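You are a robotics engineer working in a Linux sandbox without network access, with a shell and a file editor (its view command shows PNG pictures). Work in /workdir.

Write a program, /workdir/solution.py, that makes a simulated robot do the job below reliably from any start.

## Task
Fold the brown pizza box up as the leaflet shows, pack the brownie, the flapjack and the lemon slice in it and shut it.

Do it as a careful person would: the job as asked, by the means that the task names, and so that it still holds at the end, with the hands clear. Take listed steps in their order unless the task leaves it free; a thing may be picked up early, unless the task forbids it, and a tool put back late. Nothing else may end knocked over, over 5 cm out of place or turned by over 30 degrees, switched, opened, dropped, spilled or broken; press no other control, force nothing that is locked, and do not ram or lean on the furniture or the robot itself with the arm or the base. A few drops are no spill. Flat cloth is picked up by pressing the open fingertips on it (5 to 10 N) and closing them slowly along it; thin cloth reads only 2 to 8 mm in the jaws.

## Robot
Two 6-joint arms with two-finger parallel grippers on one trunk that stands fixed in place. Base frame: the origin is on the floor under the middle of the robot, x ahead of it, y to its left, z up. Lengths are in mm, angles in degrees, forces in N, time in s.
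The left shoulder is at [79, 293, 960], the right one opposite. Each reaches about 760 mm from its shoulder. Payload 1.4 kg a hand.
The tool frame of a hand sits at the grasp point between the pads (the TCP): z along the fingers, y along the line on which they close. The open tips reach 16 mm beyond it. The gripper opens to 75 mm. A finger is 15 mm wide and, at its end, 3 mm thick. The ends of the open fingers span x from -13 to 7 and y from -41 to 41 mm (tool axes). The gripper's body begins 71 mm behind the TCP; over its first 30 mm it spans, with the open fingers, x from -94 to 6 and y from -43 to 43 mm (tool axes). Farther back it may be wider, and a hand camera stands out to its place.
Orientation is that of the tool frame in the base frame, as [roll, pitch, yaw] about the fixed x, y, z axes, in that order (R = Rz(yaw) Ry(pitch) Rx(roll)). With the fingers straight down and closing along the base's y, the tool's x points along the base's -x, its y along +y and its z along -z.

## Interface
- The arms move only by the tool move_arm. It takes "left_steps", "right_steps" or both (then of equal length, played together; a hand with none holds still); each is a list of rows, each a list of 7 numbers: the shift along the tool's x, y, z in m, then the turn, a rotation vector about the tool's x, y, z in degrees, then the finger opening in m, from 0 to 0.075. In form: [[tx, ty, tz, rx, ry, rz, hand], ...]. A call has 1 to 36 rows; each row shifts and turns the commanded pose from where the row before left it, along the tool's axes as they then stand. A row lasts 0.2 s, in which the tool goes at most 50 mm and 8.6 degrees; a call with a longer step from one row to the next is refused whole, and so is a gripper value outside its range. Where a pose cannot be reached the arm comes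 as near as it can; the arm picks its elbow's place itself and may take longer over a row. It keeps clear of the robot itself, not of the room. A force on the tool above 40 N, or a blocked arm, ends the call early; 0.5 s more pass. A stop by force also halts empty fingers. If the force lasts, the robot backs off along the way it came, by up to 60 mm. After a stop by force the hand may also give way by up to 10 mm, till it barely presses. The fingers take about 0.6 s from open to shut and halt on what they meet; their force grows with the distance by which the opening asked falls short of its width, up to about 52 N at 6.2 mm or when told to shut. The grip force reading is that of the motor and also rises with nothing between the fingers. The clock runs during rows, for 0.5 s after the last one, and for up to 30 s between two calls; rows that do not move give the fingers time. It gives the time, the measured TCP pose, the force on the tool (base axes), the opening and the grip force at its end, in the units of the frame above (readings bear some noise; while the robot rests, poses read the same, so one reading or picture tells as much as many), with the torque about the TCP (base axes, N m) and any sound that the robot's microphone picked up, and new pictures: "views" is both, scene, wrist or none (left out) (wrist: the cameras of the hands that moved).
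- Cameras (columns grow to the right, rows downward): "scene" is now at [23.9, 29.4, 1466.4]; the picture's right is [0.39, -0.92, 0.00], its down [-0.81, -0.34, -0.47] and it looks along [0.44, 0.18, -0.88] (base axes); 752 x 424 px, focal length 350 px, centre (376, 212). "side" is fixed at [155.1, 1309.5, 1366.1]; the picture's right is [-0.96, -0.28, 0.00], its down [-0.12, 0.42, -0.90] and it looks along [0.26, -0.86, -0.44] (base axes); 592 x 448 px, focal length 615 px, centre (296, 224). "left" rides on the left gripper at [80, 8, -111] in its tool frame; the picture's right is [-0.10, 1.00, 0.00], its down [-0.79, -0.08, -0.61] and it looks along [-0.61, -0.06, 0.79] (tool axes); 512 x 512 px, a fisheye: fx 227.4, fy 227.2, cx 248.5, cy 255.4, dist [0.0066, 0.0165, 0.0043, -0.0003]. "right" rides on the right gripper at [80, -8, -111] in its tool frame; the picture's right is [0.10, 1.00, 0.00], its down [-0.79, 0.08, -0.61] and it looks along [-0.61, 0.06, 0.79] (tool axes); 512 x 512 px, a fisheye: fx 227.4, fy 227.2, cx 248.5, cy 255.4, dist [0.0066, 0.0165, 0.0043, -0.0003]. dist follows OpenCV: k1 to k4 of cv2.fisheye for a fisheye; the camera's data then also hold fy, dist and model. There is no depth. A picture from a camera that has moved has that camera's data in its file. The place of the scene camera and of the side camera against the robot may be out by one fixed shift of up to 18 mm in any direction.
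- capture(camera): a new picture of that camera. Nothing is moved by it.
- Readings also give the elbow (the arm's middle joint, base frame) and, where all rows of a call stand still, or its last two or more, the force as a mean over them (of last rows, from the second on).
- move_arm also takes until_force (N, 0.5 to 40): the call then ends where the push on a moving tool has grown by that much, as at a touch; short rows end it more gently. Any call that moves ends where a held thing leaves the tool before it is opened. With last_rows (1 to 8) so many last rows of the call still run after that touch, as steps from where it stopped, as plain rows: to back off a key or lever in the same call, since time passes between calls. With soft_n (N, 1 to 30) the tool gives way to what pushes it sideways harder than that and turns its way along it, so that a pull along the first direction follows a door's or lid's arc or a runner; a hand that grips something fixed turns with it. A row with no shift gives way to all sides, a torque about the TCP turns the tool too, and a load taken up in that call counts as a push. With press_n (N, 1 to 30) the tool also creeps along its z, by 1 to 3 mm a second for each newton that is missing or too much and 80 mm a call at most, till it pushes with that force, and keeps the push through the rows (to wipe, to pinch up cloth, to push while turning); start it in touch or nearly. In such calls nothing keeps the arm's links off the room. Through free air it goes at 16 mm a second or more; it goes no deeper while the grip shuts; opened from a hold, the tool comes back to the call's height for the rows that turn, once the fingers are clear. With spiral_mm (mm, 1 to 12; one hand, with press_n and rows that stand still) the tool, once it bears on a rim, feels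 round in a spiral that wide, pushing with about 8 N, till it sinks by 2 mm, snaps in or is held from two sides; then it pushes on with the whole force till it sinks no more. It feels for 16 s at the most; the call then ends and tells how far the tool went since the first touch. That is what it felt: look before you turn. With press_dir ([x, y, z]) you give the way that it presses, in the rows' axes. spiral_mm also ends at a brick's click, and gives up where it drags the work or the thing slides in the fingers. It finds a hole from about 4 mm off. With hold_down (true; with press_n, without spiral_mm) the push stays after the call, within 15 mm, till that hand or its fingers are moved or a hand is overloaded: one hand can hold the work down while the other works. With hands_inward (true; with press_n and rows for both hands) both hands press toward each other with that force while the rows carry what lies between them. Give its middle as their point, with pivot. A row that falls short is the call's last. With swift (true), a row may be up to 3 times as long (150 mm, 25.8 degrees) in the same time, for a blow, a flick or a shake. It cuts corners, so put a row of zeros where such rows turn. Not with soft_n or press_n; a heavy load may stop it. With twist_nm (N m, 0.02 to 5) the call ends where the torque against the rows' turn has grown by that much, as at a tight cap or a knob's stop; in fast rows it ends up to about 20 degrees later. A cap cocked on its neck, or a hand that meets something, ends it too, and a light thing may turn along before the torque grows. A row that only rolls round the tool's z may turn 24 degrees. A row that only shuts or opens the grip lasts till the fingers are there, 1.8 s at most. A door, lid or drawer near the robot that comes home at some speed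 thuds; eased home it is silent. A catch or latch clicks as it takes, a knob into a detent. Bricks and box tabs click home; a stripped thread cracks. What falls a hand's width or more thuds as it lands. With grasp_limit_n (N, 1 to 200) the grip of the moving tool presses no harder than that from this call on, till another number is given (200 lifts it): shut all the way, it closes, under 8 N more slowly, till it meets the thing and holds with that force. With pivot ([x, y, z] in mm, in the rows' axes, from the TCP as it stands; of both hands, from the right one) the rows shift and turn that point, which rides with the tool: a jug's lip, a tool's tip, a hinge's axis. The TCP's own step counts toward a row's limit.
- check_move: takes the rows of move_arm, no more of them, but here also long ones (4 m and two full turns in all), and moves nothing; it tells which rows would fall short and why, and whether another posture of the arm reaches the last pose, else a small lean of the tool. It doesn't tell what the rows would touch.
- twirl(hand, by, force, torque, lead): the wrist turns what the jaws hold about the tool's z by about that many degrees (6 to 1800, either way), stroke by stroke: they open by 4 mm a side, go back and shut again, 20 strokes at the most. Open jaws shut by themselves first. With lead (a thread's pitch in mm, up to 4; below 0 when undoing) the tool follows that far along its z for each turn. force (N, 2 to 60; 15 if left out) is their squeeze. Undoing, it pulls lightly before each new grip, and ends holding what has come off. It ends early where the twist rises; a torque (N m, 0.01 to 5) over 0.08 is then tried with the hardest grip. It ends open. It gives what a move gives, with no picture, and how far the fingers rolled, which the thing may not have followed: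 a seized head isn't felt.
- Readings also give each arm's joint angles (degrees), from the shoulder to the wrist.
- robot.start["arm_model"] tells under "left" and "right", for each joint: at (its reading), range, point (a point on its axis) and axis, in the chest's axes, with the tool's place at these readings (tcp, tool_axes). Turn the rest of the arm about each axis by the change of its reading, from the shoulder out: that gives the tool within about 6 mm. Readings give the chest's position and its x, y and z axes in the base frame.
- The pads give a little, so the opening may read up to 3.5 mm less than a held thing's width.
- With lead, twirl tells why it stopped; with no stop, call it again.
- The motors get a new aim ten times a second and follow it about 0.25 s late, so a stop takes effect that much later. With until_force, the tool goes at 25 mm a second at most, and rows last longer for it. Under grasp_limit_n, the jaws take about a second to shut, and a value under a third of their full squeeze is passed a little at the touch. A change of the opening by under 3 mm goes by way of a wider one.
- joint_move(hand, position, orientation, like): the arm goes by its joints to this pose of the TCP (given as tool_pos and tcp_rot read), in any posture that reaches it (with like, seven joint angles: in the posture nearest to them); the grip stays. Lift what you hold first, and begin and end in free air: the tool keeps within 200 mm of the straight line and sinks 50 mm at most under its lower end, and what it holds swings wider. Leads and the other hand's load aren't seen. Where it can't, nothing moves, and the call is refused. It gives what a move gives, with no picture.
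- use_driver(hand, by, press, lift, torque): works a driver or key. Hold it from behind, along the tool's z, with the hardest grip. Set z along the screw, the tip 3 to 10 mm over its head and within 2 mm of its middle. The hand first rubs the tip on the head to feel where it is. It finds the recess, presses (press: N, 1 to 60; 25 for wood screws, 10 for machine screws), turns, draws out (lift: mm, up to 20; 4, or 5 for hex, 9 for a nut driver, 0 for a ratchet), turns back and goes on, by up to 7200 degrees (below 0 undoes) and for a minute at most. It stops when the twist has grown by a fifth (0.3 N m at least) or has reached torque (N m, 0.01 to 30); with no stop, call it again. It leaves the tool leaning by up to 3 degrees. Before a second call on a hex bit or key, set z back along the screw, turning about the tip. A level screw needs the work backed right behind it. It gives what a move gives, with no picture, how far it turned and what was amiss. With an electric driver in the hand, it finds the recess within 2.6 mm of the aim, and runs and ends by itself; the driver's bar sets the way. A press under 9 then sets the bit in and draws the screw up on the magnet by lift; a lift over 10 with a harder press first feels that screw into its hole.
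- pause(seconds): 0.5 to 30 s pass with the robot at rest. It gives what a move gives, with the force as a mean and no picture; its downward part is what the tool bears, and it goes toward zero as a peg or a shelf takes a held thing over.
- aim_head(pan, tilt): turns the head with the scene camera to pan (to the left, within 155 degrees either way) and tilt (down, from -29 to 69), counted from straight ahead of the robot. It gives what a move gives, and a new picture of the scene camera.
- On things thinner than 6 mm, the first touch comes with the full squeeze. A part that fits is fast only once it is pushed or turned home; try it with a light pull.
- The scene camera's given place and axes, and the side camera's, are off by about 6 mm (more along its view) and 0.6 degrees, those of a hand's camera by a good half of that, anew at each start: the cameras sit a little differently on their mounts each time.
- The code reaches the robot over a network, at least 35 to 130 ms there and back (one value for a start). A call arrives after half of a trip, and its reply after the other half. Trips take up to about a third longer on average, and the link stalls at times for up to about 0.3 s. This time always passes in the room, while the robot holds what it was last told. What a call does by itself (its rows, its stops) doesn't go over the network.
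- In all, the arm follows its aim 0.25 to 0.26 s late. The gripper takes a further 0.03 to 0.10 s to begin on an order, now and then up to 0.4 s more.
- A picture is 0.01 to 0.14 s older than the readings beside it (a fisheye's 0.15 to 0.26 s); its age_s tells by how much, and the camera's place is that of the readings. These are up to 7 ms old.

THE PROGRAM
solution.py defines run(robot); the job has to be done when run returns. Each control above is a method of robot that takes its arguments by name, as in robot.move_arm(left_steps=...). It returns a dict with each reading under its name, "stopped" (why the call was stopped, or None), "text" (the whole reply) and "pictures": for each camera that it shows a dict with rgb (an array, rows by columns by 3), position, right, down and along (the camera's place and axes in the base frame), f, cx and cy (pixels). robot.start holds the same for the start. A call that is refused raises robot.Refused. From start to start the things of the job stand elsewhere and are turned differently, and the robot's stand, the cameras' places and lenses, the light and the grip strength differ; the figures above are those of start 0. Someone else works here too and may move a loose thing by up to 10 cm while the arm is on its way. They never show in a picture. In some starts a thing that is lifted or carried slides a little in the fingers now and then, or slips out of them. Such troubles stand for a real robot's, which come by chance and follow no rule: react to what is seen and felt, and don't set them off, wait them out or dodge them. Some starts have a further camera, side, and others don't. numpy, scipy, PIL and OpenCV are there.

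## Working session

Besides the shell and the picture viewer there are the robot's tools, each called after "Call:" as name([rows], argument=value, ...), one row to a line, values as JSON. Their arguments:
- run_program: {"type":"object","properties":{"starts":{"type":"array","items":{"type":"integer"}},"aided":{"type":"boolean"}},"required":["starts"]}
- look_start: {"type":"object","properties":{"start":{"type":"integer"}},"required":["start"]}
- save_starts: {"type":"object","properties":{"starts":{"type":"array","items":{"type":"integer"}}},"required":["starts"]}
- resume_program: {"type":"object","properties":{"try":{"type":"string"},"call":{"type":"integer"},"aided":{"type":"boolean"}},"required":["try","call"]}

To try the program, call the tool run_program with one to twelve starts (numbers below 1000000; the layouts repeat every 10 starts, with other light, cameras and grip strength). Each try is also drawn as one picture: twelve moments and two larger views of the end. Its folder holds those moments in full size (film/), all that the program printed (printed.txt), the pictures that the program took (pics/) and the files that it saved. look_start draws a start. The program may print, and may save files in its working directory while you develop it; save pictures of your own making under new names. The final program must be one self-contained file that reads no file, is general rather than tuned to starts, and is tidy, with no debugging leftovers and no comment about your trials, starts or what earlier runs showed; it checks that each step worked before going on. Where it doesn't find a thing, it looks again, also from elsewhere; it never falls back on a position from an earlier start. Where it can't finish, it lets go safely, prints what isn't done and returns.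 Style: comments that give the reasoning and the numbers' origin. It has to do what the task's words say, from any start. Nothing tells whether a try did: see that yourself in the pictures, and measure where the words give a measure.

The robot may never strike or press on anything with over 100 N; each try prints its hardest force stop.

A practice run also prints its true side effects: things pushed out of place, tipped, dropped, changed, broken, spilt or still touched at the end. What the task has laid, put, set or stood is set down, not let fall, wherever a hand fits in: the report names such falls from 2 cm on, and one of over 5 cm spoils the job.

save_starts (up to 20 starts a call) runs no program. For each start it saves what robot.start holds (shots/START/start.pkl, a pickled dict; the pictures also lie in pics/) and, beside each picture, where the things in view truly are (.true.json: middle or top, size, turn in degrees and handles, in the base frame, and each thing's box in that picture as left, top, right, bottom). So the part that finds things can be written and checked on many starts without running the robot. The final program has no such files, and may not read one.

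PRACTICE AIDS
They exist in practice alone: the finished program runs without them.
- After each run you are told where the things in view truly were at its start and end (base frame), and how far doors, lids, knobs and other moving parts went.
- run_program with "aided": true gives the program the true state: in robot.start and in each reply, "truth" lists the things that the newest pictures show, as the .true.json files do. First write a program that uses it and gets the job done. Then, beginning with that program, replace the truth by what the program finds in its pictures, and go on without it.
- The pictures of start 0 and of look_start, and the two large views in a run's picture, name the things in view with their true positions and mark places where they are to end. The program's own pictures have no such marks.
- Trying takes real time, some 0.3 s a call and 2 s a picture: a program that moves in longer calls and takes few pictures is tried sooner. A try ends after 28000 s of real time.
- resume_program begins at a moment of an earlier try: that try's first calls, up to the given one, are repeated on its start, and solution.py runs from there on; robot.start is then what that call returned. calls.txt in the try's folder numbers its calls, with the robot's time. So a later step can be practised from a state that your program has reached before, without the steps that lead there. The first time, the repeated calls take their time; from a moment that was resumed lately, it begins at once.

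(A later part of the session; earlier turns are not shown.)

```bash
cd /workdir; ls; ls dev; wc -l dev/*.py; cat mk; cat dry; cat lg
```

```text
__pycache__
dev
lg
mk
pics
runs
shots
solution.py
start0
tmp
a_core.py
b_box.py
base0.py
c_see.py
d_job0.py
dry
e.py
e2.py
f_fold.py
geo.py
kin.py
kin0.py
o1.py
o10.py
o11.py
o12.py
o2.py
o3.py
o4.py
o5.py
o6.py
o7.py
o8.py
o9.py
plan.py
t1.py
t2.py
t3.py
t4.py
t5.py
t6.py
util.py
vw
z_dev.py
  292 dev/a_core.py
  101 dev/b_box.py
   19 dev/base0.py
  140 dev/c_see.py
   76 dev/d_job0.py
   31 dev/e.py
   13 dev/e2.py
  235 dev/f_fold.py
   27 dev/geo.py
   54 dev/kin.py
   15 dev/kin0.py
   22 dev/o1.py
   37 dev/o10.py
   29 dev/o11.py
   32 dev/o12.py
   66 dev/o2.py
   32 dev/o3.py
   14 dev/o4.py
   19 dev/o5.py
   16 dev/o6.py
   17 dev/o7.py
   37 dev/o8.py
   23 dev/o9.py
   67 dev/plan.py
   14 dev/t1.py
   25 dev/t2.py
   28 dev/t3.py
   12 dev/t4.py
    6 dev/t5.py
    3 dev/t6.py
   34 dev/util.py
   73 dev/z_dev.py
 1609 total
#!/usr/bin/env python3
# mk [-r RUN MARK] files... : joins dev files into solution.py
import sys,pickle,base64,py_compile,glob
a=sys.argv[1:]; res=None
if a[0]=='-r':
    f=glob.glob(f'/workdir/runs/{a[1]}*/mark_{a[2]}.pkl')[0]; b=open(f,'rb').read(); res=base64.b64encode(b).decode(); print('resume',f.split('/')[3],'call',pickle.loads(b)[0]); a=a[3:]
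s=''.join(open('/workdir/dev/'+f).read() for f in ['a_core.py','b_box.py','c_see.py','d_job0.py']+a[:-1]+['z_dev.py']+a[-1:])
s+='\nRESUME = %r\n'%res
open('/workdir/solution.py','w').write(s); py_compile.compile('/workdir/solution.py',doraise=True)
#!/bin/bash
sed "s/  */ /g; s/\[ /[/g; s/ \]/]/g; s/'//g; s/\.0\b//g; s/back ear/be/g; s/front ear/fe/g; s/: / /g" $(ls -d /workdir/runs/* | tail -1)/log.txt | cut -c1-${1:-200}cat: dry: No such file or directory
```

```bash
cd /workdir/dev; cat a_core.py b_box.py
```

```text
import re

import cv2
import numpy as np
from scipy.ndimage import gaussian_filter, map_coordinates
from scipy.optimize import least_squares
from scipy.spatial.transform import Rotation

HANDS = ('left', 'right')
SIDE = {'left': 1.0, 'right': -1.0}
UP = np.array([0.0, 0.0, 1.0])
TABLE = 740.0


class Failed(Exception):
    """A step did not work and cannot be put right."""


# ---------------------------------------------------------------- geometry

def vec(*a):
    return np.array(a, float)


def unit(v):
    v = np.asarray(v, float)
    return v / np.linalg.norm(v)


def turn(v):
    """Rotation matrix of a rotation vector in degrees."""
    return cv2.Rodrigues(np.radians(np.asarray(v, float)))[0]


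def turn_of(R):
    return np.degrees(Rotation.from_matrix(R).as_rotvec())


def cosd(a):
    return np.cos(np.radians(a))


def sind(a):
    return np.sin(np.radians(a))


def frame(z, x):
    """Tool axes with the fingers along z and the camera as near to x as can be."""
    z = unit(z)
    x = unit(np.asarray(x, float) - z * np.dot(x, z))
    return np.c_[x, np.cross(z, x), z]


# The arm's links, from arm_model with all joints turned back to zero.
RANGE = np.array([[-148, 173], [-88, 118], [2, 175], [-88, 88], [2, 178], [-118, 118]], float)
UPPER, FORE, KINK = 264.0, np.hypot(60, 245), np.degrees(np.arctan2(60, 245))


def links(hand, q):
    """Points on the six joint axes, the axes, and the TCP's pose, for a faultless arm."""
    s = SIDE[hand]
    steps = [(60, 300 * s, 960), (20, 0, 0), (0, 0, 264), (-60, 0, 245), (0, 0, 74), (0, 0, 0)]
    axes = [(0, 0, -s), (0, 1, 0), (0, 1, 0), (0, 1, 0), (-s, 0, 0), (0, 1, 0)]
    p, R, P, A = np.zeros(3), np.eye(3), [], []
    for step, axis, angle in zip(steps, axes, q):
        p = p + R @ step
        P.append(p)
        A.append(R @ axis)
        R = R @ turn(np.multiply(axis, angle))
    return (np.array(P), np.array(A), p + R @ (44, -166.3 * s, 0),
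            R @ np.array([[1, 0, 0], [0, 0, -s], [0, s, 0]]))


def joints_for(hand, p, R):
    """Elbow-up joint angles for a TCP pose, and the room left to the nearest limit in degrees.
    The last 12 mm of the reach are not used: with a straight elbow, friction reads as 40 N."""
    s, x, z = SIDE[hand], R[:, 0], R[:, 2]
    w = p - 166.3 * z - 44 * x - (60, 300 * s, 960)
    swing = np.arctan2(w[1], w[0])
    out = vec(np.cos(swing), np.sin(swing), 0)
    pitch = np.arctan2(z @ out, z[2]) % (2 * np.pi)
    r, h = w @ out - 20 - 74 * np.sin(pitch), w[2] - 74 * np.cos(pitch)
    bend = np.arccos(np.clip((r * r + h * h - UPPER ** 2 - FORE ** 2) / (2 * UPPER * FORE), -1, 1))
    lean = np.arctan2(r, h) - np.arctan2(FORE * np.sin(bend), UPPER + FORE * np.cos(bend))
    x0 = np.cos(pitch) * out - np.sin(pitch) * UP
    q = np.degrees([-s * swing, lean, bend, pitch - lean - bend,
                    np.arccos(np.clip(s * (z[0] * out[1] - z[1] * out[0]), -1, 1)),
                    -s * np.arctan2(np.cross(x0, x) @ z, x0 @ x)]) + vec(0, 0, KINK, -KINK, 0, 0)
    return q, min((q - RANGE[:, 0]).min(), (RANGE[:, 1] - q).min(), (UPPER + FORE - np.hypot(r, h) - 12) / 1.5)


# ---------------------------------------------------------------- the arms

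TIP = vec(0, 0, 16)                                   # middle of the fingers' ends, from the TCP
PLAY = vec(0.17, 0.0, 0.0, 0.13, 0.22, 0.26)          # half the gears' backlash, degrees
STIFF = np.radians(vec(80, 80, 80, 10, 10, 10))       # joint stiffness, N m a degree
BASE_MIDDLE = vec(400, 0, 800)


class Arm:
    """One arm: how it differs from a faultless one, its friction, and what it was last told.

    All poses outside this class are true poses of the fingers' ends ("the tip")."""

    def __init__(self, hand, reading):
        self.hand = hand
        self.fault = np.zeros(18)      # joint zeros (6), shift and turn of the base (6) and of the camera (6)
        self.fingers = np.zeros(3)     # where the camera sees the tip, against where it should be
        self.drag = np.array([[0.4, 1.2, 1.1, 0.8, 0.7, 0.6]] * 2)   # lag by friction, going down and going up
        self.way = np.zeros(6)         # the way that each joint last went
        self.gap = 75.0
        self.read(reading)
        self.told = self.q.copy()
        self.aim = self.pose()
        self.aim_q = self.q.copy()
        self.push = np.zeros(6)

    def read(self, reading):
        """The pose reads finer than the joint angles, so the joints are taken from it."""
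        R = Rotation.from_euler('xyz', reading[self.hand + '_tcp_rot'], degrees=True).as_matrix()
        self.q = joints_for(self.hand, vec(*reading[self.hand + '_tool_pos']), R)[0]
        self.force = vec(*reading.get(self.hand + '_mean force', reading[self.hand + '_contact_force']))
        self.opening = reading[self.hand + '_finger_gap']

    def mount(self, q, way, fault):
        """True pose of the tool frame that the camera's data refer to."""
        _, _, p, R = links(self.hand, q + fault[:6] - PLAY * way)
        B = turn(fault[9:12])
        p, R = B @ (p - BASE_MIDDLE) + BASE_MIDDLE + fault[6:9], B @ R
        return p + R @ fault[12:15], R @ turn(fault[15:18])

    def pose(self, q=None):
        p, R = self.mount(self.q if q is None else q, self.way, self.fault)
        return p + R @ (TIP + self.fingers), R

    def solve(self, p, R):
        """Joint readings (backlash aside) that bring the tip to a pose, and the room left."""
        f = self.fault
        Rf = R @ turn(f[15:18]).T
        pf = p - R @ (TIP + self.fingers) - Rf @ f[12:15]
        B = turn(f[9:12])
        q, room = joints_for(self.hand, B.T @ (pf - f[6:9] - BASE_MIDDLE) + BASE_MIDDLE, B.T @ Rf)
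        q = q - f[:6]
        return q, min(room, (q - RANGE[:, 0]).min(), (RANGE[:, 1] - q).min())

    def order(self, p, R, push):
        """The joint order that brings the tip to a pose: past it by each joint's friction,
        and by the give of the soft joints under the force that the tip is to exert."""
        q, room = self.solve(p, R)
        if room < 0:
            raise Failed('the %s hand cannot reach %s' % (self.hand, np.round(p)))
        step = q - self.aim_q
        self.way = np.clip(self.way + step / 0.12, -1, 1)
        self.aim, self.aim_q, self.push = (p, R), q, push
        P, A, tcp, axes = links(self.hand, q)
        give = (np.cross(A, (tcp + axes @ TIP - P) / 1000) @ push[:3] + A @ push[3:]) / STIFF
        q = q + self.way * (PLAY + np.where(self.way > 0, self.drag[1], self.drag[0]))
        # An arm counts as blocked once it stays about 110 mm behind its order.
        for share in np.arange(1, 0, -0.03):
            if np.linalg.norm(links(self.hand, q + share * give)[2] - tcp) < 100:
                break
        return q + share * give

    def rows_to(self, q, gap):
        """Rows from the last order to a new one; one row, unless that would be too long."""
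        _, _, p0, R0 = links(self.hand, self.told)
        _, _, p1, R1 = links(self.hand, q)
        spin = turn_of(R0.T @ R1)
        self.told, self.gap = q, gap
        return R0.T @ (p1 - p0), spin, gap


def cut_rows(shift, spin, gap, n):
    return [[*(turn(spin * i / n).T @ shift / n / 1000), *(spin / n), gap / 1000] for i in range(n)]


class Way:
    """A pose on a hand's way. speed is in mm a row; push is the force that the hand is to exert
    (at the tip, or at the point `at`), and twist a torque on top of it.
    The tip goes there in a straight line or, if `free`, by turning each joint evenly."""

    def __init__(self, p, R, gap=None, speed=35.0, push=(0, 0, 0), at=None, twist=(0, 0, 0), free=False):
        self.p, self.R, self.gap, self.speed, self.free = vec(*p), R, gap, speed, free
        self.push = np.r_[push, vec(*twist) + (0 if at is None else np.cross(at - self.p, push) / 1000)]


class Body:
    """Moves the hands along ways given in true coordinates."""

    def __init__(self, robot):
        self.robot = robot
        self.last = robot.start
        self.arms = {h: Arm(h, robot.start) for h in HANDS}
        self.heard = ''

    def call(self, name, **args):
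        reply = getattr(self.robot, name)(**args)
        if 'left_tool_pos' in reply:
            self.last = reply
            for arm in self.arms.values():
                arm.read(reply)
        self.heard += ' '.join(line for line in reply['text'].split('\n') if 'sound' in line or 'hear' in line)
        return reply

    def orders(self, hand, ways):
        arm, out = self.arms[hand], []
        gap = arm.gap
        for w in ways:
            (p0, R0), push0, gap0 = arm.aim, arm.push, gap
            gap = gap if w.gap is None else w.gap
            spin = turn_of(R0.T @ w.R)
            n = int(np.ceil(max(np.linalg.norm(w.p - p0) / w.speed, np.linalg.norm(spin) / min(7.0, 2.5 + w.speed / 4),
                                np.linalg.norm((w.push - push0) * (1, 1, 1, 5, 5, 5)) / 3.0, abs(gap - gap0) / 25.0, 1)))
            q0, q1 = arm.aim_q, arm.solve(w.p, w.R)[0]
            for t in np.arange(1, n + 1) / n:
                p, R = p0 + (w.p - p0) * t, R0 @ turn(spin * t)
                if w.free and t < 1:
                    p, R = arm.pose(q0 + (q1 - q0) * t + PLAY * arm.way)
                out.append((arm.order(p, R, push0 + (w.push - push0) * t), gap0 + (gap - gap0) * t))
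        return out

    def play(self, orders, rest=1, carrying=False, **options):
        """Sends joint orders as rows, both hands in step."""
        count, done = max(len(o) for o in orders.values()) + rest, 0
        while done < count:
            rows, owner = {h: [] for h in orders}, []
            while done < count and len(owner) < 30:
                legs = {h: self.arms[h].rows_to(*o[min(done, len(o) - 1)]) for h, o in orders.items()}
                n = max(int(max(np.linalg.norm(s) / 49.0, np.linalg.norm(r) / 8.4)) + 1 for s, r, _ in legs.values())
                for h in orders:
                    rows[h] += cut_rows(*legs[h], n)
                owner += [done] * n
                done += 1
            reply = self.call('move_arm', **{h + '_steps': r for h, r in rows.items()}, **options)
            why = reply['stopped'] or ''.join(line for line in reply['text'].split('\n') if 'out of reach' in line)
            if not why:
                continue
            if reply['stopped']:      # a stop lets both arms go slack
                orders = {h: orders.get(h, [(arm.told, arm.gap)]) for h, arm in self.arms.items()}
            for h in orders:
                self.arms[h].told = self.arms[h].q.copy()
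            if 'held thing' in why and not carrying:
                # Card that touches both fingers counts as held; its coming free is no mishap.
                row = re.search(r'row (\d+)', why)
                done = min(owner[min(int(row[1]), len(owner)) - 1] if row else done, count - 1)
                continue
            for h in orders:
                arm = self.arms[h]
                arm.aim, arm.aim_q, arm.push = arm.pose(), arm.q.copy(), np.zeros(6)
            raise Failed('a move was cut short: ' + why)

    def move(self, rest=1, left=None, right=None, **options):
        ways = {h: w if isinstance(w, list) else [w] for h, w in zip(HANDS, (left, right)) if w}
        self.play({h: self.orders(h, w) for h, w in ways.items()}, rest, **options)

    def miss(self, hand):
        arm = self.arms[hand]
        return arm.pose()[0] - arm.aim[0]

    def settle(self, *hands, within=1.0):
        """In free air: nudges each joint that has stuck short of its aim, or slid past it."""
        for _ in range(3):
            orders = {}
            for h in hands:
                arm = self.arms[h]
                if np.linalg.norm(self.miss(h)) < within:
                    continue
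                left = arm.aim_q + PLAY * arm.way - arm.q
                q = arm.told.copy()
                for j in np.nonzero(abs(left) > 0.06)[0]:
                    s = np.sign(left[j])
                    if (arm.told[j] - arm.q[j]) * s > 0.6 * arm.drag[int(s > 0), j]:
                        q[j] += left[j]
                    else:
                        q[j] = arm.aim_q[j] + s * (PLAY[j] + 0.9 * arm.drag[int(s > 0), j])
                    arm.way[j] = s
                orders[h] = [(q, arm.gap)]
            if not orders:
                return
            before = {h: self.arms[h].q.copy() for h in orders}
            self.play(orders, rest=0)
            for h in orders:
                self.learn_drag(h, before[h], 0.08)

    def learn_drag(self, hand, before, least):
        """A joint that has just crept toward its order lags it by exactly its friction."""
        arm = self.arms[hand]
        for j in range(6):
            s = np.sign(arm.q[j] - before[j])
            lag = (arm.told[j] - arm.q[j]) * s
            if abs(arm.q[j] - before[j]) > least and s == arm.way[j] and 0 < lag < 2.5:
                arm.drag[int(s > 0), j] += 0.35 * (lag - arm.drag[int(s > 0), j])


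# ---------------------------------------------------------------- the box

CARD = 2.9
BASE_W, BASE_L, WALL = 91.6, 96.6, 53.0


def whole(half):
    return half + [(-x, y) for x, y in half[::-1]]


def make_panels():
    """The flat blank in its own frame: x across, y from the front wall to the lid, z up from
    the card's middle. Each panel: its parent, a point on its crease, the crease's axis (a
    positive turn folds it up), and its outline, anticlockwise."""
    P = {'base': (None, (0, 0), (0, 0), whole([(91.6, -96.6), (91.6, 96.6)])),
         'front': ('base', (0, -96.6), (-1, 0), whole([(91.6, -149.6), (91.6, -96.6)])),
         'top': ('front', (0, -149.6), (-1, 0), whole([(88.5, -156.5), (88.5, -149.6)])),
         'inner': ('top', (0, -156.5), (-1, 0), whole([(34, -207.6), (34, -210.7), (68, -210.7), (68, -207.6),
                                                      (86.7, -207.6), (88.5, -156.5)])),
         'back': ('base', (0, 96.6), (1, 0), whole([(90.3, 96.6), (90.3, 149.5)])),
         'lid': ('back', (0, 149.5), (1, 0), whole([(87, 149.5), (87, 333)])),
         'flap': ('lid', (0, 333), (1, 0), whole([(82.4, 333), (70.8, 378.8)]))}
    for name, s in (('+', 1), ('-', -1)):
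        def own(points):
            return [(s * x, y) for x, y in points][::s]
        P['side' + name] = ('base', (91.6 * s, 0), (0, -s), own([(91.6, -93.1), (144.8, -93.1), (144.8, 93.1), (91.6, 93.1)]))
        P['front ear' + name] = ('side' + name, (0, -93.1), (-1, 0),
                                 own([(93.5, -153.2), (133.2, -153.2), (142.9, -133.7), (142.9, -93.1), (93.5, -93.1)]))
        P['back ear' + name] = ('side' + name, (0, 93.1), (1, 0),
                                own([(93.5, 93.1), (142.9, 93.1), (142.9, 133.7), (133.2, 153.4), (93.5, 153.4)]))
        P['wing' + name] = ('lid', (87 * s, 0), (0, -s), own([(87, 156), (99, 160.5), (111, 169), (122.5, 185),
                                                              (132.5, 205), (132.5, 310), (87, 326.8)]))
    return {n: (parent, vec(*at, 0), vec(*axis, 0), np.c_[np.array(line, float), np.zeros(len(line))])
            for n, (parent, at, axis, line) in P.items()}


PANELS = make_panels()
CREASES = [n for n in PANELS if n != 'base']


def panel_poses(angles):
    """Each panel's turn and shift from the flat blank, in the box's frame."""
    out = {'base': (np.eye(3), np.zeros(3))}
    for name in CREASES:
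        parent, at, axis, _ = PANELS[name]
        R, t = out[parent]
        Q = turn(axis * angles[name])
        out[name] = (R @ Q, R @ (at - Q @ at) + t)
    return out


class Box:
    """Where the box lies on the table and how far each crease is folded."""

    def __init__(self, x, y, yaw):
        self.place = vec(x, y, yaw)
        self.angles = dict.fromkeys(CREASES, 0.0)

    @property
    def R(self):
        return turn(UP * self.place[2])

    def at(self, *p):
        """A point of the box's frame in the room."""
        return vec(*self.place[:2], TABLE + CARD / 2) + self.R @ vec(*p)

    def local(self, p):
        return (p - self.at(0, 0, 0)) @ self.R


def edge_samples(step=6.0):
    """Points along the panels' free edges: panel, place and outward direction in the flat blank."""
    names, points, normals = [], [], []
    for name, (parent, _, _, line) in PANELS.items():
        joined = [n for n in PANELS if PANELS[n][0] == name] + ([name] if parent else [])
        for a, b in zip(line, np.roll(line, -1, 0)):
            length = np.linalg.norm(b - a)
            if length < 12 or any(np.linalg.norm(np.cross(np.array([a, b]) - PANELS[n][1], PANELS[n][2])) < 0.1
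                                  for n in joined):
                continue
            for t in np.linspace(3.5, length - 3.5, max(2, int(length / step))):
                names.append(name)
                points.append(a + (b - a) * t / length)
                normals.append(np.cross(b - a, UP) / length)
    return np.array(names), np.array(points), np.array(normals)


EDGE_PANEL, EDGE_AT, EDGE_OUT = edge_samples()


def crease(box, name, along=0.0):
    """A crease in the room: the point `along` mm from its middle (counted in the blank's x or y),
    its axis, and the parent panel's outward direction and normal."""
    parent, at, axis, line = PANELS[name]
    R, t = panel_poses(box.angles)[parent]
    run = abs(axis)
    on = line[np.linalg.norm(np.cross(line - at, axis), axis=1) < 0.1] @ run
    p = at + run * ((on.min() + on.max()) / 2 + along)
    return box.at(*(R @ p + t)), box.R @ R @ axis, box.R @ R @ np.cross(UP, axis), box.R @ R @ UP
```

```bash
cd /workdir/dev; cat c_see.py d_job0.py z_dev.py
```

```text
# ---------------------------------------------------------------- seeing

class View:
    """A picture with its camera's place p and axes R (columns: right, down, along)."""

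    def __init__(self, picture):
        self.lens = {k: v for k, v in picture.items() if k in ('f', 'fy', 'cx', 'cy', 'dist')}
        self.lens['cx'] -= 0.5       # the arrays count from a pixel's middle, the lens from its corner
        self.lens['cy'] -= 0.9
        self.p = vec(*picture['position'])
        self.R = Rotation.from_matrix(np.c_[picture['right'], picture['down'], picture['along']]).as_matrix()
        self.rgb = gaussian_filter(np.asarray(picture['rgb'], np.float32), (0.6, 0.6, 0))
        # The log of red over blue: a colour cast shifts it by the same amount everywhere.
        self.warmth = np.log((self.rgb[..., 0] + 4) / (self.rgb[..., 2] + 4))

    def pixels(self, P, change=None):
        p, R = (self.p, self.R) if change is None else (self.p + change[:3], turn(change[3:]) @ self.R)
        x, y, z = np.moveaxis((P - p) @ R, -1, 0)
        L = self.lens
        if 'dist' in L:
            r = np.hypot(x, y) + 1e-9
            t = np.arctan2(r, z)
            s = t * np.polyval([*L['dist'][::-1], 1], t * t) / r
        else:
            s = 1 / np.maximum(z, 1e-3)
        return np.stack([L['cx'] + L['f'] * x * s, L['cy'] + L.get('fy', L['f']) * y * s], -1)

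    def ray(self, u, v):
        L = self.lens
        x, y = (u - L['cx']) / L['f'], (v - L['cy']) / L.get('fy', L['f'])
        if 'dist' not in L:
            return self.R @ unit((x, y, 1))
        t = r = np.hypot(x, y) + 1e-9
        for _ in range(12):
            t = r / np.polyval([*L['dist'][::-1], 1], t * t)
        return self.R @ vec(np.sin(t) * x / r, np.sin(t) * y / r, np.cos(t))

    def shows(self, uv):
        h, w = self.warmth.shape
        ok = (uv[..., 0] > 4) & (uv[..., 0] < w - 5) & (uv[..., 1] > 4) & (uv[..., 1] < h - 5)
        if 'dist' in self.lens:
            ok &= np.hypot(uv[..., 0] - self.lens['cx'], uv[..., 1] - self.lens['cy']) < 248
        return ok

    def shift(self, change):
        self.p, self.R = self.p + change[:3], turn(change[3:]) @ self.R


def sample(image, uv):
    return map_coordinates(image, [uv[..., 1], uv[..., 0]], order=1, mode='nearest')


def across(view, P, along, out, change=None):
    """Pixels of edge points, and the unit direction across each edge, outward, in the picture."""
    uv = view.pixels(P, change)
    t = view.pixels(P + along, change) - uv
    m = np.c_[t[:, 1], -t[:, 0]] / (np.linalg.norm(t, axis=1)[:, None] + 1e-9)
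    return uv, m * np.where(np.sum(m * (view.pixels(P + out, change) - uv), 1) < 0, -1, 1)[:, None]


def peak(score, offsets):
    """Where each row of scores is highest, between samples, and how high."""
    k, rows = score.argmax(1), np.arange(len(score))
    inner = k.clip(1, score.shape[1] - 2)
    a, b, c = score[rows, inner - 1], score[rows, inner], score[rows, inner + 1]
    return offsets[inner] + 0.25 * (a - c) / np.minimum(a - 2 * b + c, -1e-6), np.where(k == inner, b, 0)


def outline_steps(view, uv, m, reach):
    """Looks across each edge for the step from brown card to the paler, greyer table."""
    s = np.arange(-reach - 3, reach + 3.01, 0.5)
    X = uv[:, None] + s[None, :, None] * m[:, None]
    warm, blue = sample(view.warmth, X), sample(view.rgb[..., 2], X)
    score = ((blue[:, 7:-5] - blue[:, 5:-7]) * (warm[:, :-12] - warm[:, 12:] > 0.2)
             * (blue[:, 12:] > 1.25 * blue[:, :-12]))
    d, height = peak(score, s[6:-6])
    return uv + d[:, None] * m, (height > 2) & view.shows(uv)


def fit_camera(view, box, first=22):
    """Moves a camera until the flat blank's outline falls on its picture. Returns the fit's
    information matrix, or None where the outline is not there."""
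    out = EDGE_OUT @ box.R.T
    P = EDGE_AT @ box.R.T + box.at(0, 0, 0)
    P[:, 2] += np.where(np.sum((view.p - P) * out, 1) > 0, -CARD / 2, CARD / 2)   # a near edge shows its foot
    prior = vec(20, 20, 20, 6, 6, 6) / 0.3
    x = np.zeros(6)
    for reach in [r for r in (30, 22, 14, 8, 5, 3) if r <= first]:
        uv, m = across(view, P, np.cross(UP, out), out, x)
        found, ok = outline_steps(view, uv, m, reach)
        fit = least_squares(lambda x: np.r_[np.sum((view.pixels(P[ok], x) - found[ok]) * m[ok], 1), x / prior],
                            x, loss='cauchy', f_scale=max(0.5, reach / 6))
        x = fit.x
    if np.sum(abs(fit.fun[:-6]) < 0.7) < max(60, 0.65 * ok.sum()):
        return None
    view.shift(x)
    return fit.jac.T @ fit.jac


def tip_offset(view, p, R, gap):
    """How far the fingers' ends lie from where the camera's data put them (tool axes).
    Each finger's end is the topmost point of a dark shape; it is the corner at x = 7."""
    rays = []
    half = gap / 2 + 1.5
    for s in (-1, 1):
        guess = view.pixels(p + R @ vec(7, s * half, 16))
        u, v = np.meshgrid(np.arange(-14, 14, 0.25), np.arange(-14, 14, 0.25))
        grey = sample(view.rgb[..., 0], np.stack([u + guess[0], v + guess[1]], -1))
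        dark, light = np.percentile(grey, 3), np.median(grey[:40])
        shape = grey < (dark + light) / 2
        count, label = cv2.connectedComponents(shape.astype(np.uint8))
        if light < 1.7 * dark or not shape[-1].any():
            return None
        shape = label == np.bincount(label[-1][shape[-1]]).argmax()
        top = np.nonzero(shape.any(1))[0][0]
        if top < 4 or top > 96:
            return None
        rays.append(view.ray(guess[0] + u[top:top + 4][shape[top:top + 4]].mean(), guess[1] + v[top, 0]))
    far = np.linalg.lstsq(np.c_[-rays[0], rays[1]], 2 * half * R[:, 1], rcond=None)[0]
    return R.T @ (view.p + (far[0] * rays[0] + far[1] * rays[1]) / 2 - p) - vec(7, 0, 16)


# How far an arm's faults may be expected to go: joint zeros, base, camera (degrees and mm).
FAULT_SIZE = vec(1.5, 1.5, 1.5, 2.5, 2, 2.5, 6, 6, 6, 1, 1, 1, 4, 4, 4, 1, 1, 2)


def calibrate(arms, box, sightings):
    """Fits both arms' faults and the blank's place to the hand cameras' views of the blank."""
    def misfit(x):
        seen, out = Box(*x[36:]), []
        for hand, q, way, (lens_p, lens_R), (p_in_box, R_in_box), weight in sightings:
            p, R = arms[hand].mount(q, way, x[:18] if hand == 'left' else x[18:36])
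            out.append(weight @ np.r_[p + R @ lens_p - seen.at(*p_in_box), turn_of(R @ lens_R @ (seen.R @ R_in_box).T)])
        return np.r_[np.ravel(out), x[:36] / np.tile(FAULT_SIZE, 2), (x[36:] - box.place) / 30]

    fit = least_squares(misfit, np.r_[arms['left'].fault, arms['right'].fault, box.place], loss='soft_l1', f_scale=2)
    arms['left'].fault, arms['right'].fault, box.place = fit.x[:18], fit.x[18:36], fit.x[36:]
    return fit.fun[:-39].reshape(-1, 6)


# ---------------------------------------------------------------- the job

def heading(deg):
    return vec(cosd(deg), sind(deg), 0)


def hand_axes(hand, p, out=0.0, aside=0.0, roll=0.0):
    """Fingers down at p, leaning away from the shoulder by `out`, to the left by `aside`, and rolled."""
    e = unit((np.asarray(p) - (60, 300 * SIDE[hand], 0)) * (1, 1, 0))
    z = np.tan(np.radians(out)) * e + np.tan(np.radians(aside)) * np.cross(UP, e) - UP
    return frame(z, -e) @ turn(UP * roll)


class Eyes(Body):
    """Adds the cameras."""

    def hand_view(self, hand):
        """A picture from a hand's camera, placed by what is known of the arm's faults."""
        arm = self.arms[hand]
        view = View(self.call('capture', camera=hand)['pictures'][hand])
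        _, _, p, R = links(hand, arm.q)
        view.mount = R.T @ (view.p - p), R.T @ view.R
        p, R = arm.mount(arm.q, arm.way, arm.fault)
        view.p, view.R, view.tool = p + R @ view.mount[0], R @ view.mount[1], (p, R)
        return view

    def park_way(self, hand):
        p = vec(270, 430 * SIDE[hand], 960)
        return Way(p, hand_axes(hand, p, 5), speed=45, free=True)

    def survey(self):
        """Each hand looks at the flat blank from several postures; that gives the arms' faults."""
        sightings = []
        for hand in HANDS:
            arm, tips = self.arms[hand], []
            s = SIDE[hand]
            for dx, dy, z, out, aside, roll in ((-60, 60, 150, 5, 0, 0), (-20, -40, 100, 30, -20, 50),
                                               (20, 40, 90, 35, 20, 0), (-40, 100, 110, 10, 20, -50),
                                               (-80, 0, 90, -5, -15, -20), (-50, -60, 120, 25, 10, 60)):
                p = self.box.at(dx, s * dy + 30, z)
                for lean in np.arange(out, 60, 4):
                    R = hand_axes(hand, p, lean, s * aside, s * roll)
                    if arm.solve(p, R)[1] > 12:
                        break
                    p = p - 8 * unit((p - (60, 300 * s, 0)) * (1, 1, 0))
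                self.move(**{hand: Way(p, R, 75, free=True)}, rest=2)
                view = self.hand_view(hand)
                tip = tip_offset(view, *view.tool, arm.opening)
                if tip is not None:
                    tips.append(tip)
                info = fit_camera(view, self.box)
                LOG(hand, 'tip', tip, 'fit', info is not None)
                if info is None:
                    continue
                # A picture's own scatter (half a pixel), and what the arm's model cannot follow.
                spread = np.linalg.inv(info) * 0.25 + np.diag(vec(0.4, 0.4, 0.4, 0.1, 0.1, 0.1) ** 2)
                sightings.append((hand, arm.q.copy(), arm.way.copy(), view.mount,
                                  (self.box.local(view.p), self.box.R.T @ view.R),
                                  np.linalg.inv(np.linalg.cholesky(spread))))
                if len(sightings) % 6 == 1:
                    keep = self.box.place.copy()
                    calibrate(self.arms, self.box, sightings)
                    self.refresh()
            arm.fingers = np.median(tips, 0)
            self.refresh()
            self.move(**{hand: [Way(arm.aim[0] + 50 * UP, arm.aim[1]), self.park_way(hand)]})
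        r = calibrate(self.arms, self.box, sightings)
        self.refresh()
        LOG('resid', r.std(0), 'box', self.box.place, [(a.fault, a.fingers) for a in self.arms.values()])

    def refresh(self):
        """After a change in an arm's model: the same joints now mean another pose."""
        for arm in self.arms.values():
            arm.aim = arm.pose(arm.aim_q + PLAY * arm.way)


import pickle, base64, copy, traceback, time
np.set_printoptions(precision=1, suppress=True, linewidth=220)
_log = None
def LOG(*a):
    global _log
    if _log is None: _log = open('log.txt', 'w')
    print(*[round(float(x), 1) if isinstance(x, (float, np.floating)) else x for x in a], file=_log, flush=True)
TRUE_NAMES = {'left side': 'side-', 'right side': 'side+', 'left front ear': 'front ear-', 'right front ear': 'front ear+',
              'left back ear': 'back ear-', 'right back ear': 'back ear+', 'front wall': 'front', 'wall top': 'top',
              'inner wall': 'inner', 'back wall': 'back', 'lid': 'lid', 'lid flap': 'flap', 'left lid wing': 'wing-', 'right lid wing': 'wing+'}
class Counted:
    def __init__(s, robot, n):
        s._r, s.n, s.start, s.Refused, s.truth, s.fresh, s.truths = robot, n, robot.start, robot.Refused, {}, set(), {}
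        s.take(robot.start)
    def take(s, r):
        if r.get('truth'):
            s.fresh = set()
            for t in r['truth']:
                n = t['name'].replace('brown pizza box', '').strip() or 'box'
                n = TRUE_NAMES.get(n, n); s.truth[n] = t; s.fresh.add(n)
    def __getattr__(s, k):
        f = getattr(s._r, k)
        def g(**a):
            r = f(**a); s.n += 1; s.take(r)
            ex = [l for l in r['text'].split('\n') if not l.startswith(('left_', 'right_', 'time_s', 'chest', 'head', 'left joints', 'right joints'))]
            ex = [l for l in ex if not l.startswith('stops so far')]
            if ex and k == 'move_arm': LOG('   #', s.n, ex)
            return r
        return g
def show(j, tag='', cam=None):
    """logs the truth"""
    r = j.robot
    if cam: j.call('capture', camera=cam)
    b = r.truth.get('box')
    LOG('T', r.n, tag, b and (b['centre'], b['yaw'], b['tilt']), {n: round(t['now']) for n, t in r.truth.items() if 'now' in t and n in r.fresh and abs(t['now']) > .5})
def where(j, h, tag=''):
    a = j.arms[h]
    LOG(' ', j.robot.n, tag, h[0], 'at', j.box.local(a.pose()[0]), 'miss', j.miss(h) @ j.box.R, 'off', (links(h, a.told)[2] - links(h, a.q)[2]).round(), 'F', a.force @ j.box.R, 'gap', a.opening)
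def mark(j, name):
    d = {k: v for k, v in j.__dict__.items() if k not in ('robot', 'last')}
    def plain(v):
        if isinstance(v, (Arm, Box)): return ('OBJ', type(v).__name__, plain(v.__dict__))
        if isinstance(v, dict): return {k: plain(x) for k, x in v.items()}
        return v
    pickle.dump((j.robot.n, plain(d), j.robot.truth), open('mark_%s.pkl' % name.replace(' ', '_'), 'wb'))
    LOG('== MARK', name, 'call', j.robot.n, 't', j.last['time_s'])
def make(cls, robot):
    if RESUME is None: return cls(Counted(robot, 0))
    n, d, truth = pickle.loads(base64.b64decode(RESUME))
    def obj(v):
        if isinstance(v, tuple) and len(v) == 3 and isinstance(v[0], str) and v[0] == 'OBJ':
            o = object.__new__(globals()[v[1]]); o.__dict__.update(obj(v[2])); return o
        if isinstance(v, dict): return {k: obj(x) for k, x in v.items()}
        return v
    j = object.__new__(cls); j.__dict__.update(obj(d)); j.robot = Counted(robot, n); j.last = robot.start
    for a in j.arms.values(): a.push = np.r_[a.push, 0, 0, 0][:6]
    if 'longer' not in d:
        j.longer = 1
        for a in j.arms.values(): a.fingers[2] += 2
        j.refresh()
    j.robot.truth = {**truth, **j.robot.truth}
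    return j
def true_box(j):
    """aided: box pose and angles from the truth"""
    r = j.robot; t = r.truth.get('box')
    if t and 'box' in r.fresh: j.box.place = vec(t['centre'][0], t['centre'][1], t['yaw']) + getattr(j, 'gauge', (-5.3, 6.6, .65))
    for n, t in r.truth.items():
        if n in j.box.angles and n in r.fresh: j.box.angles[n] = t['now']
def fingers(j, h, tag):
    a = j.arms[h]; p, R = a.pose(); b = j.box; o = R[:, 1] * a.opening / 2
    LOG('  ', j.robot.n, tag, 'grip', j.last[h + '_grasp_force'], 'gap', a.opening, 'tips', b.local(p - o), b.local(p + o), 'z', R[:, 2] @ b.R * 100, 'F', a.force @ b.R, 'lag', a.told - a.q)
```

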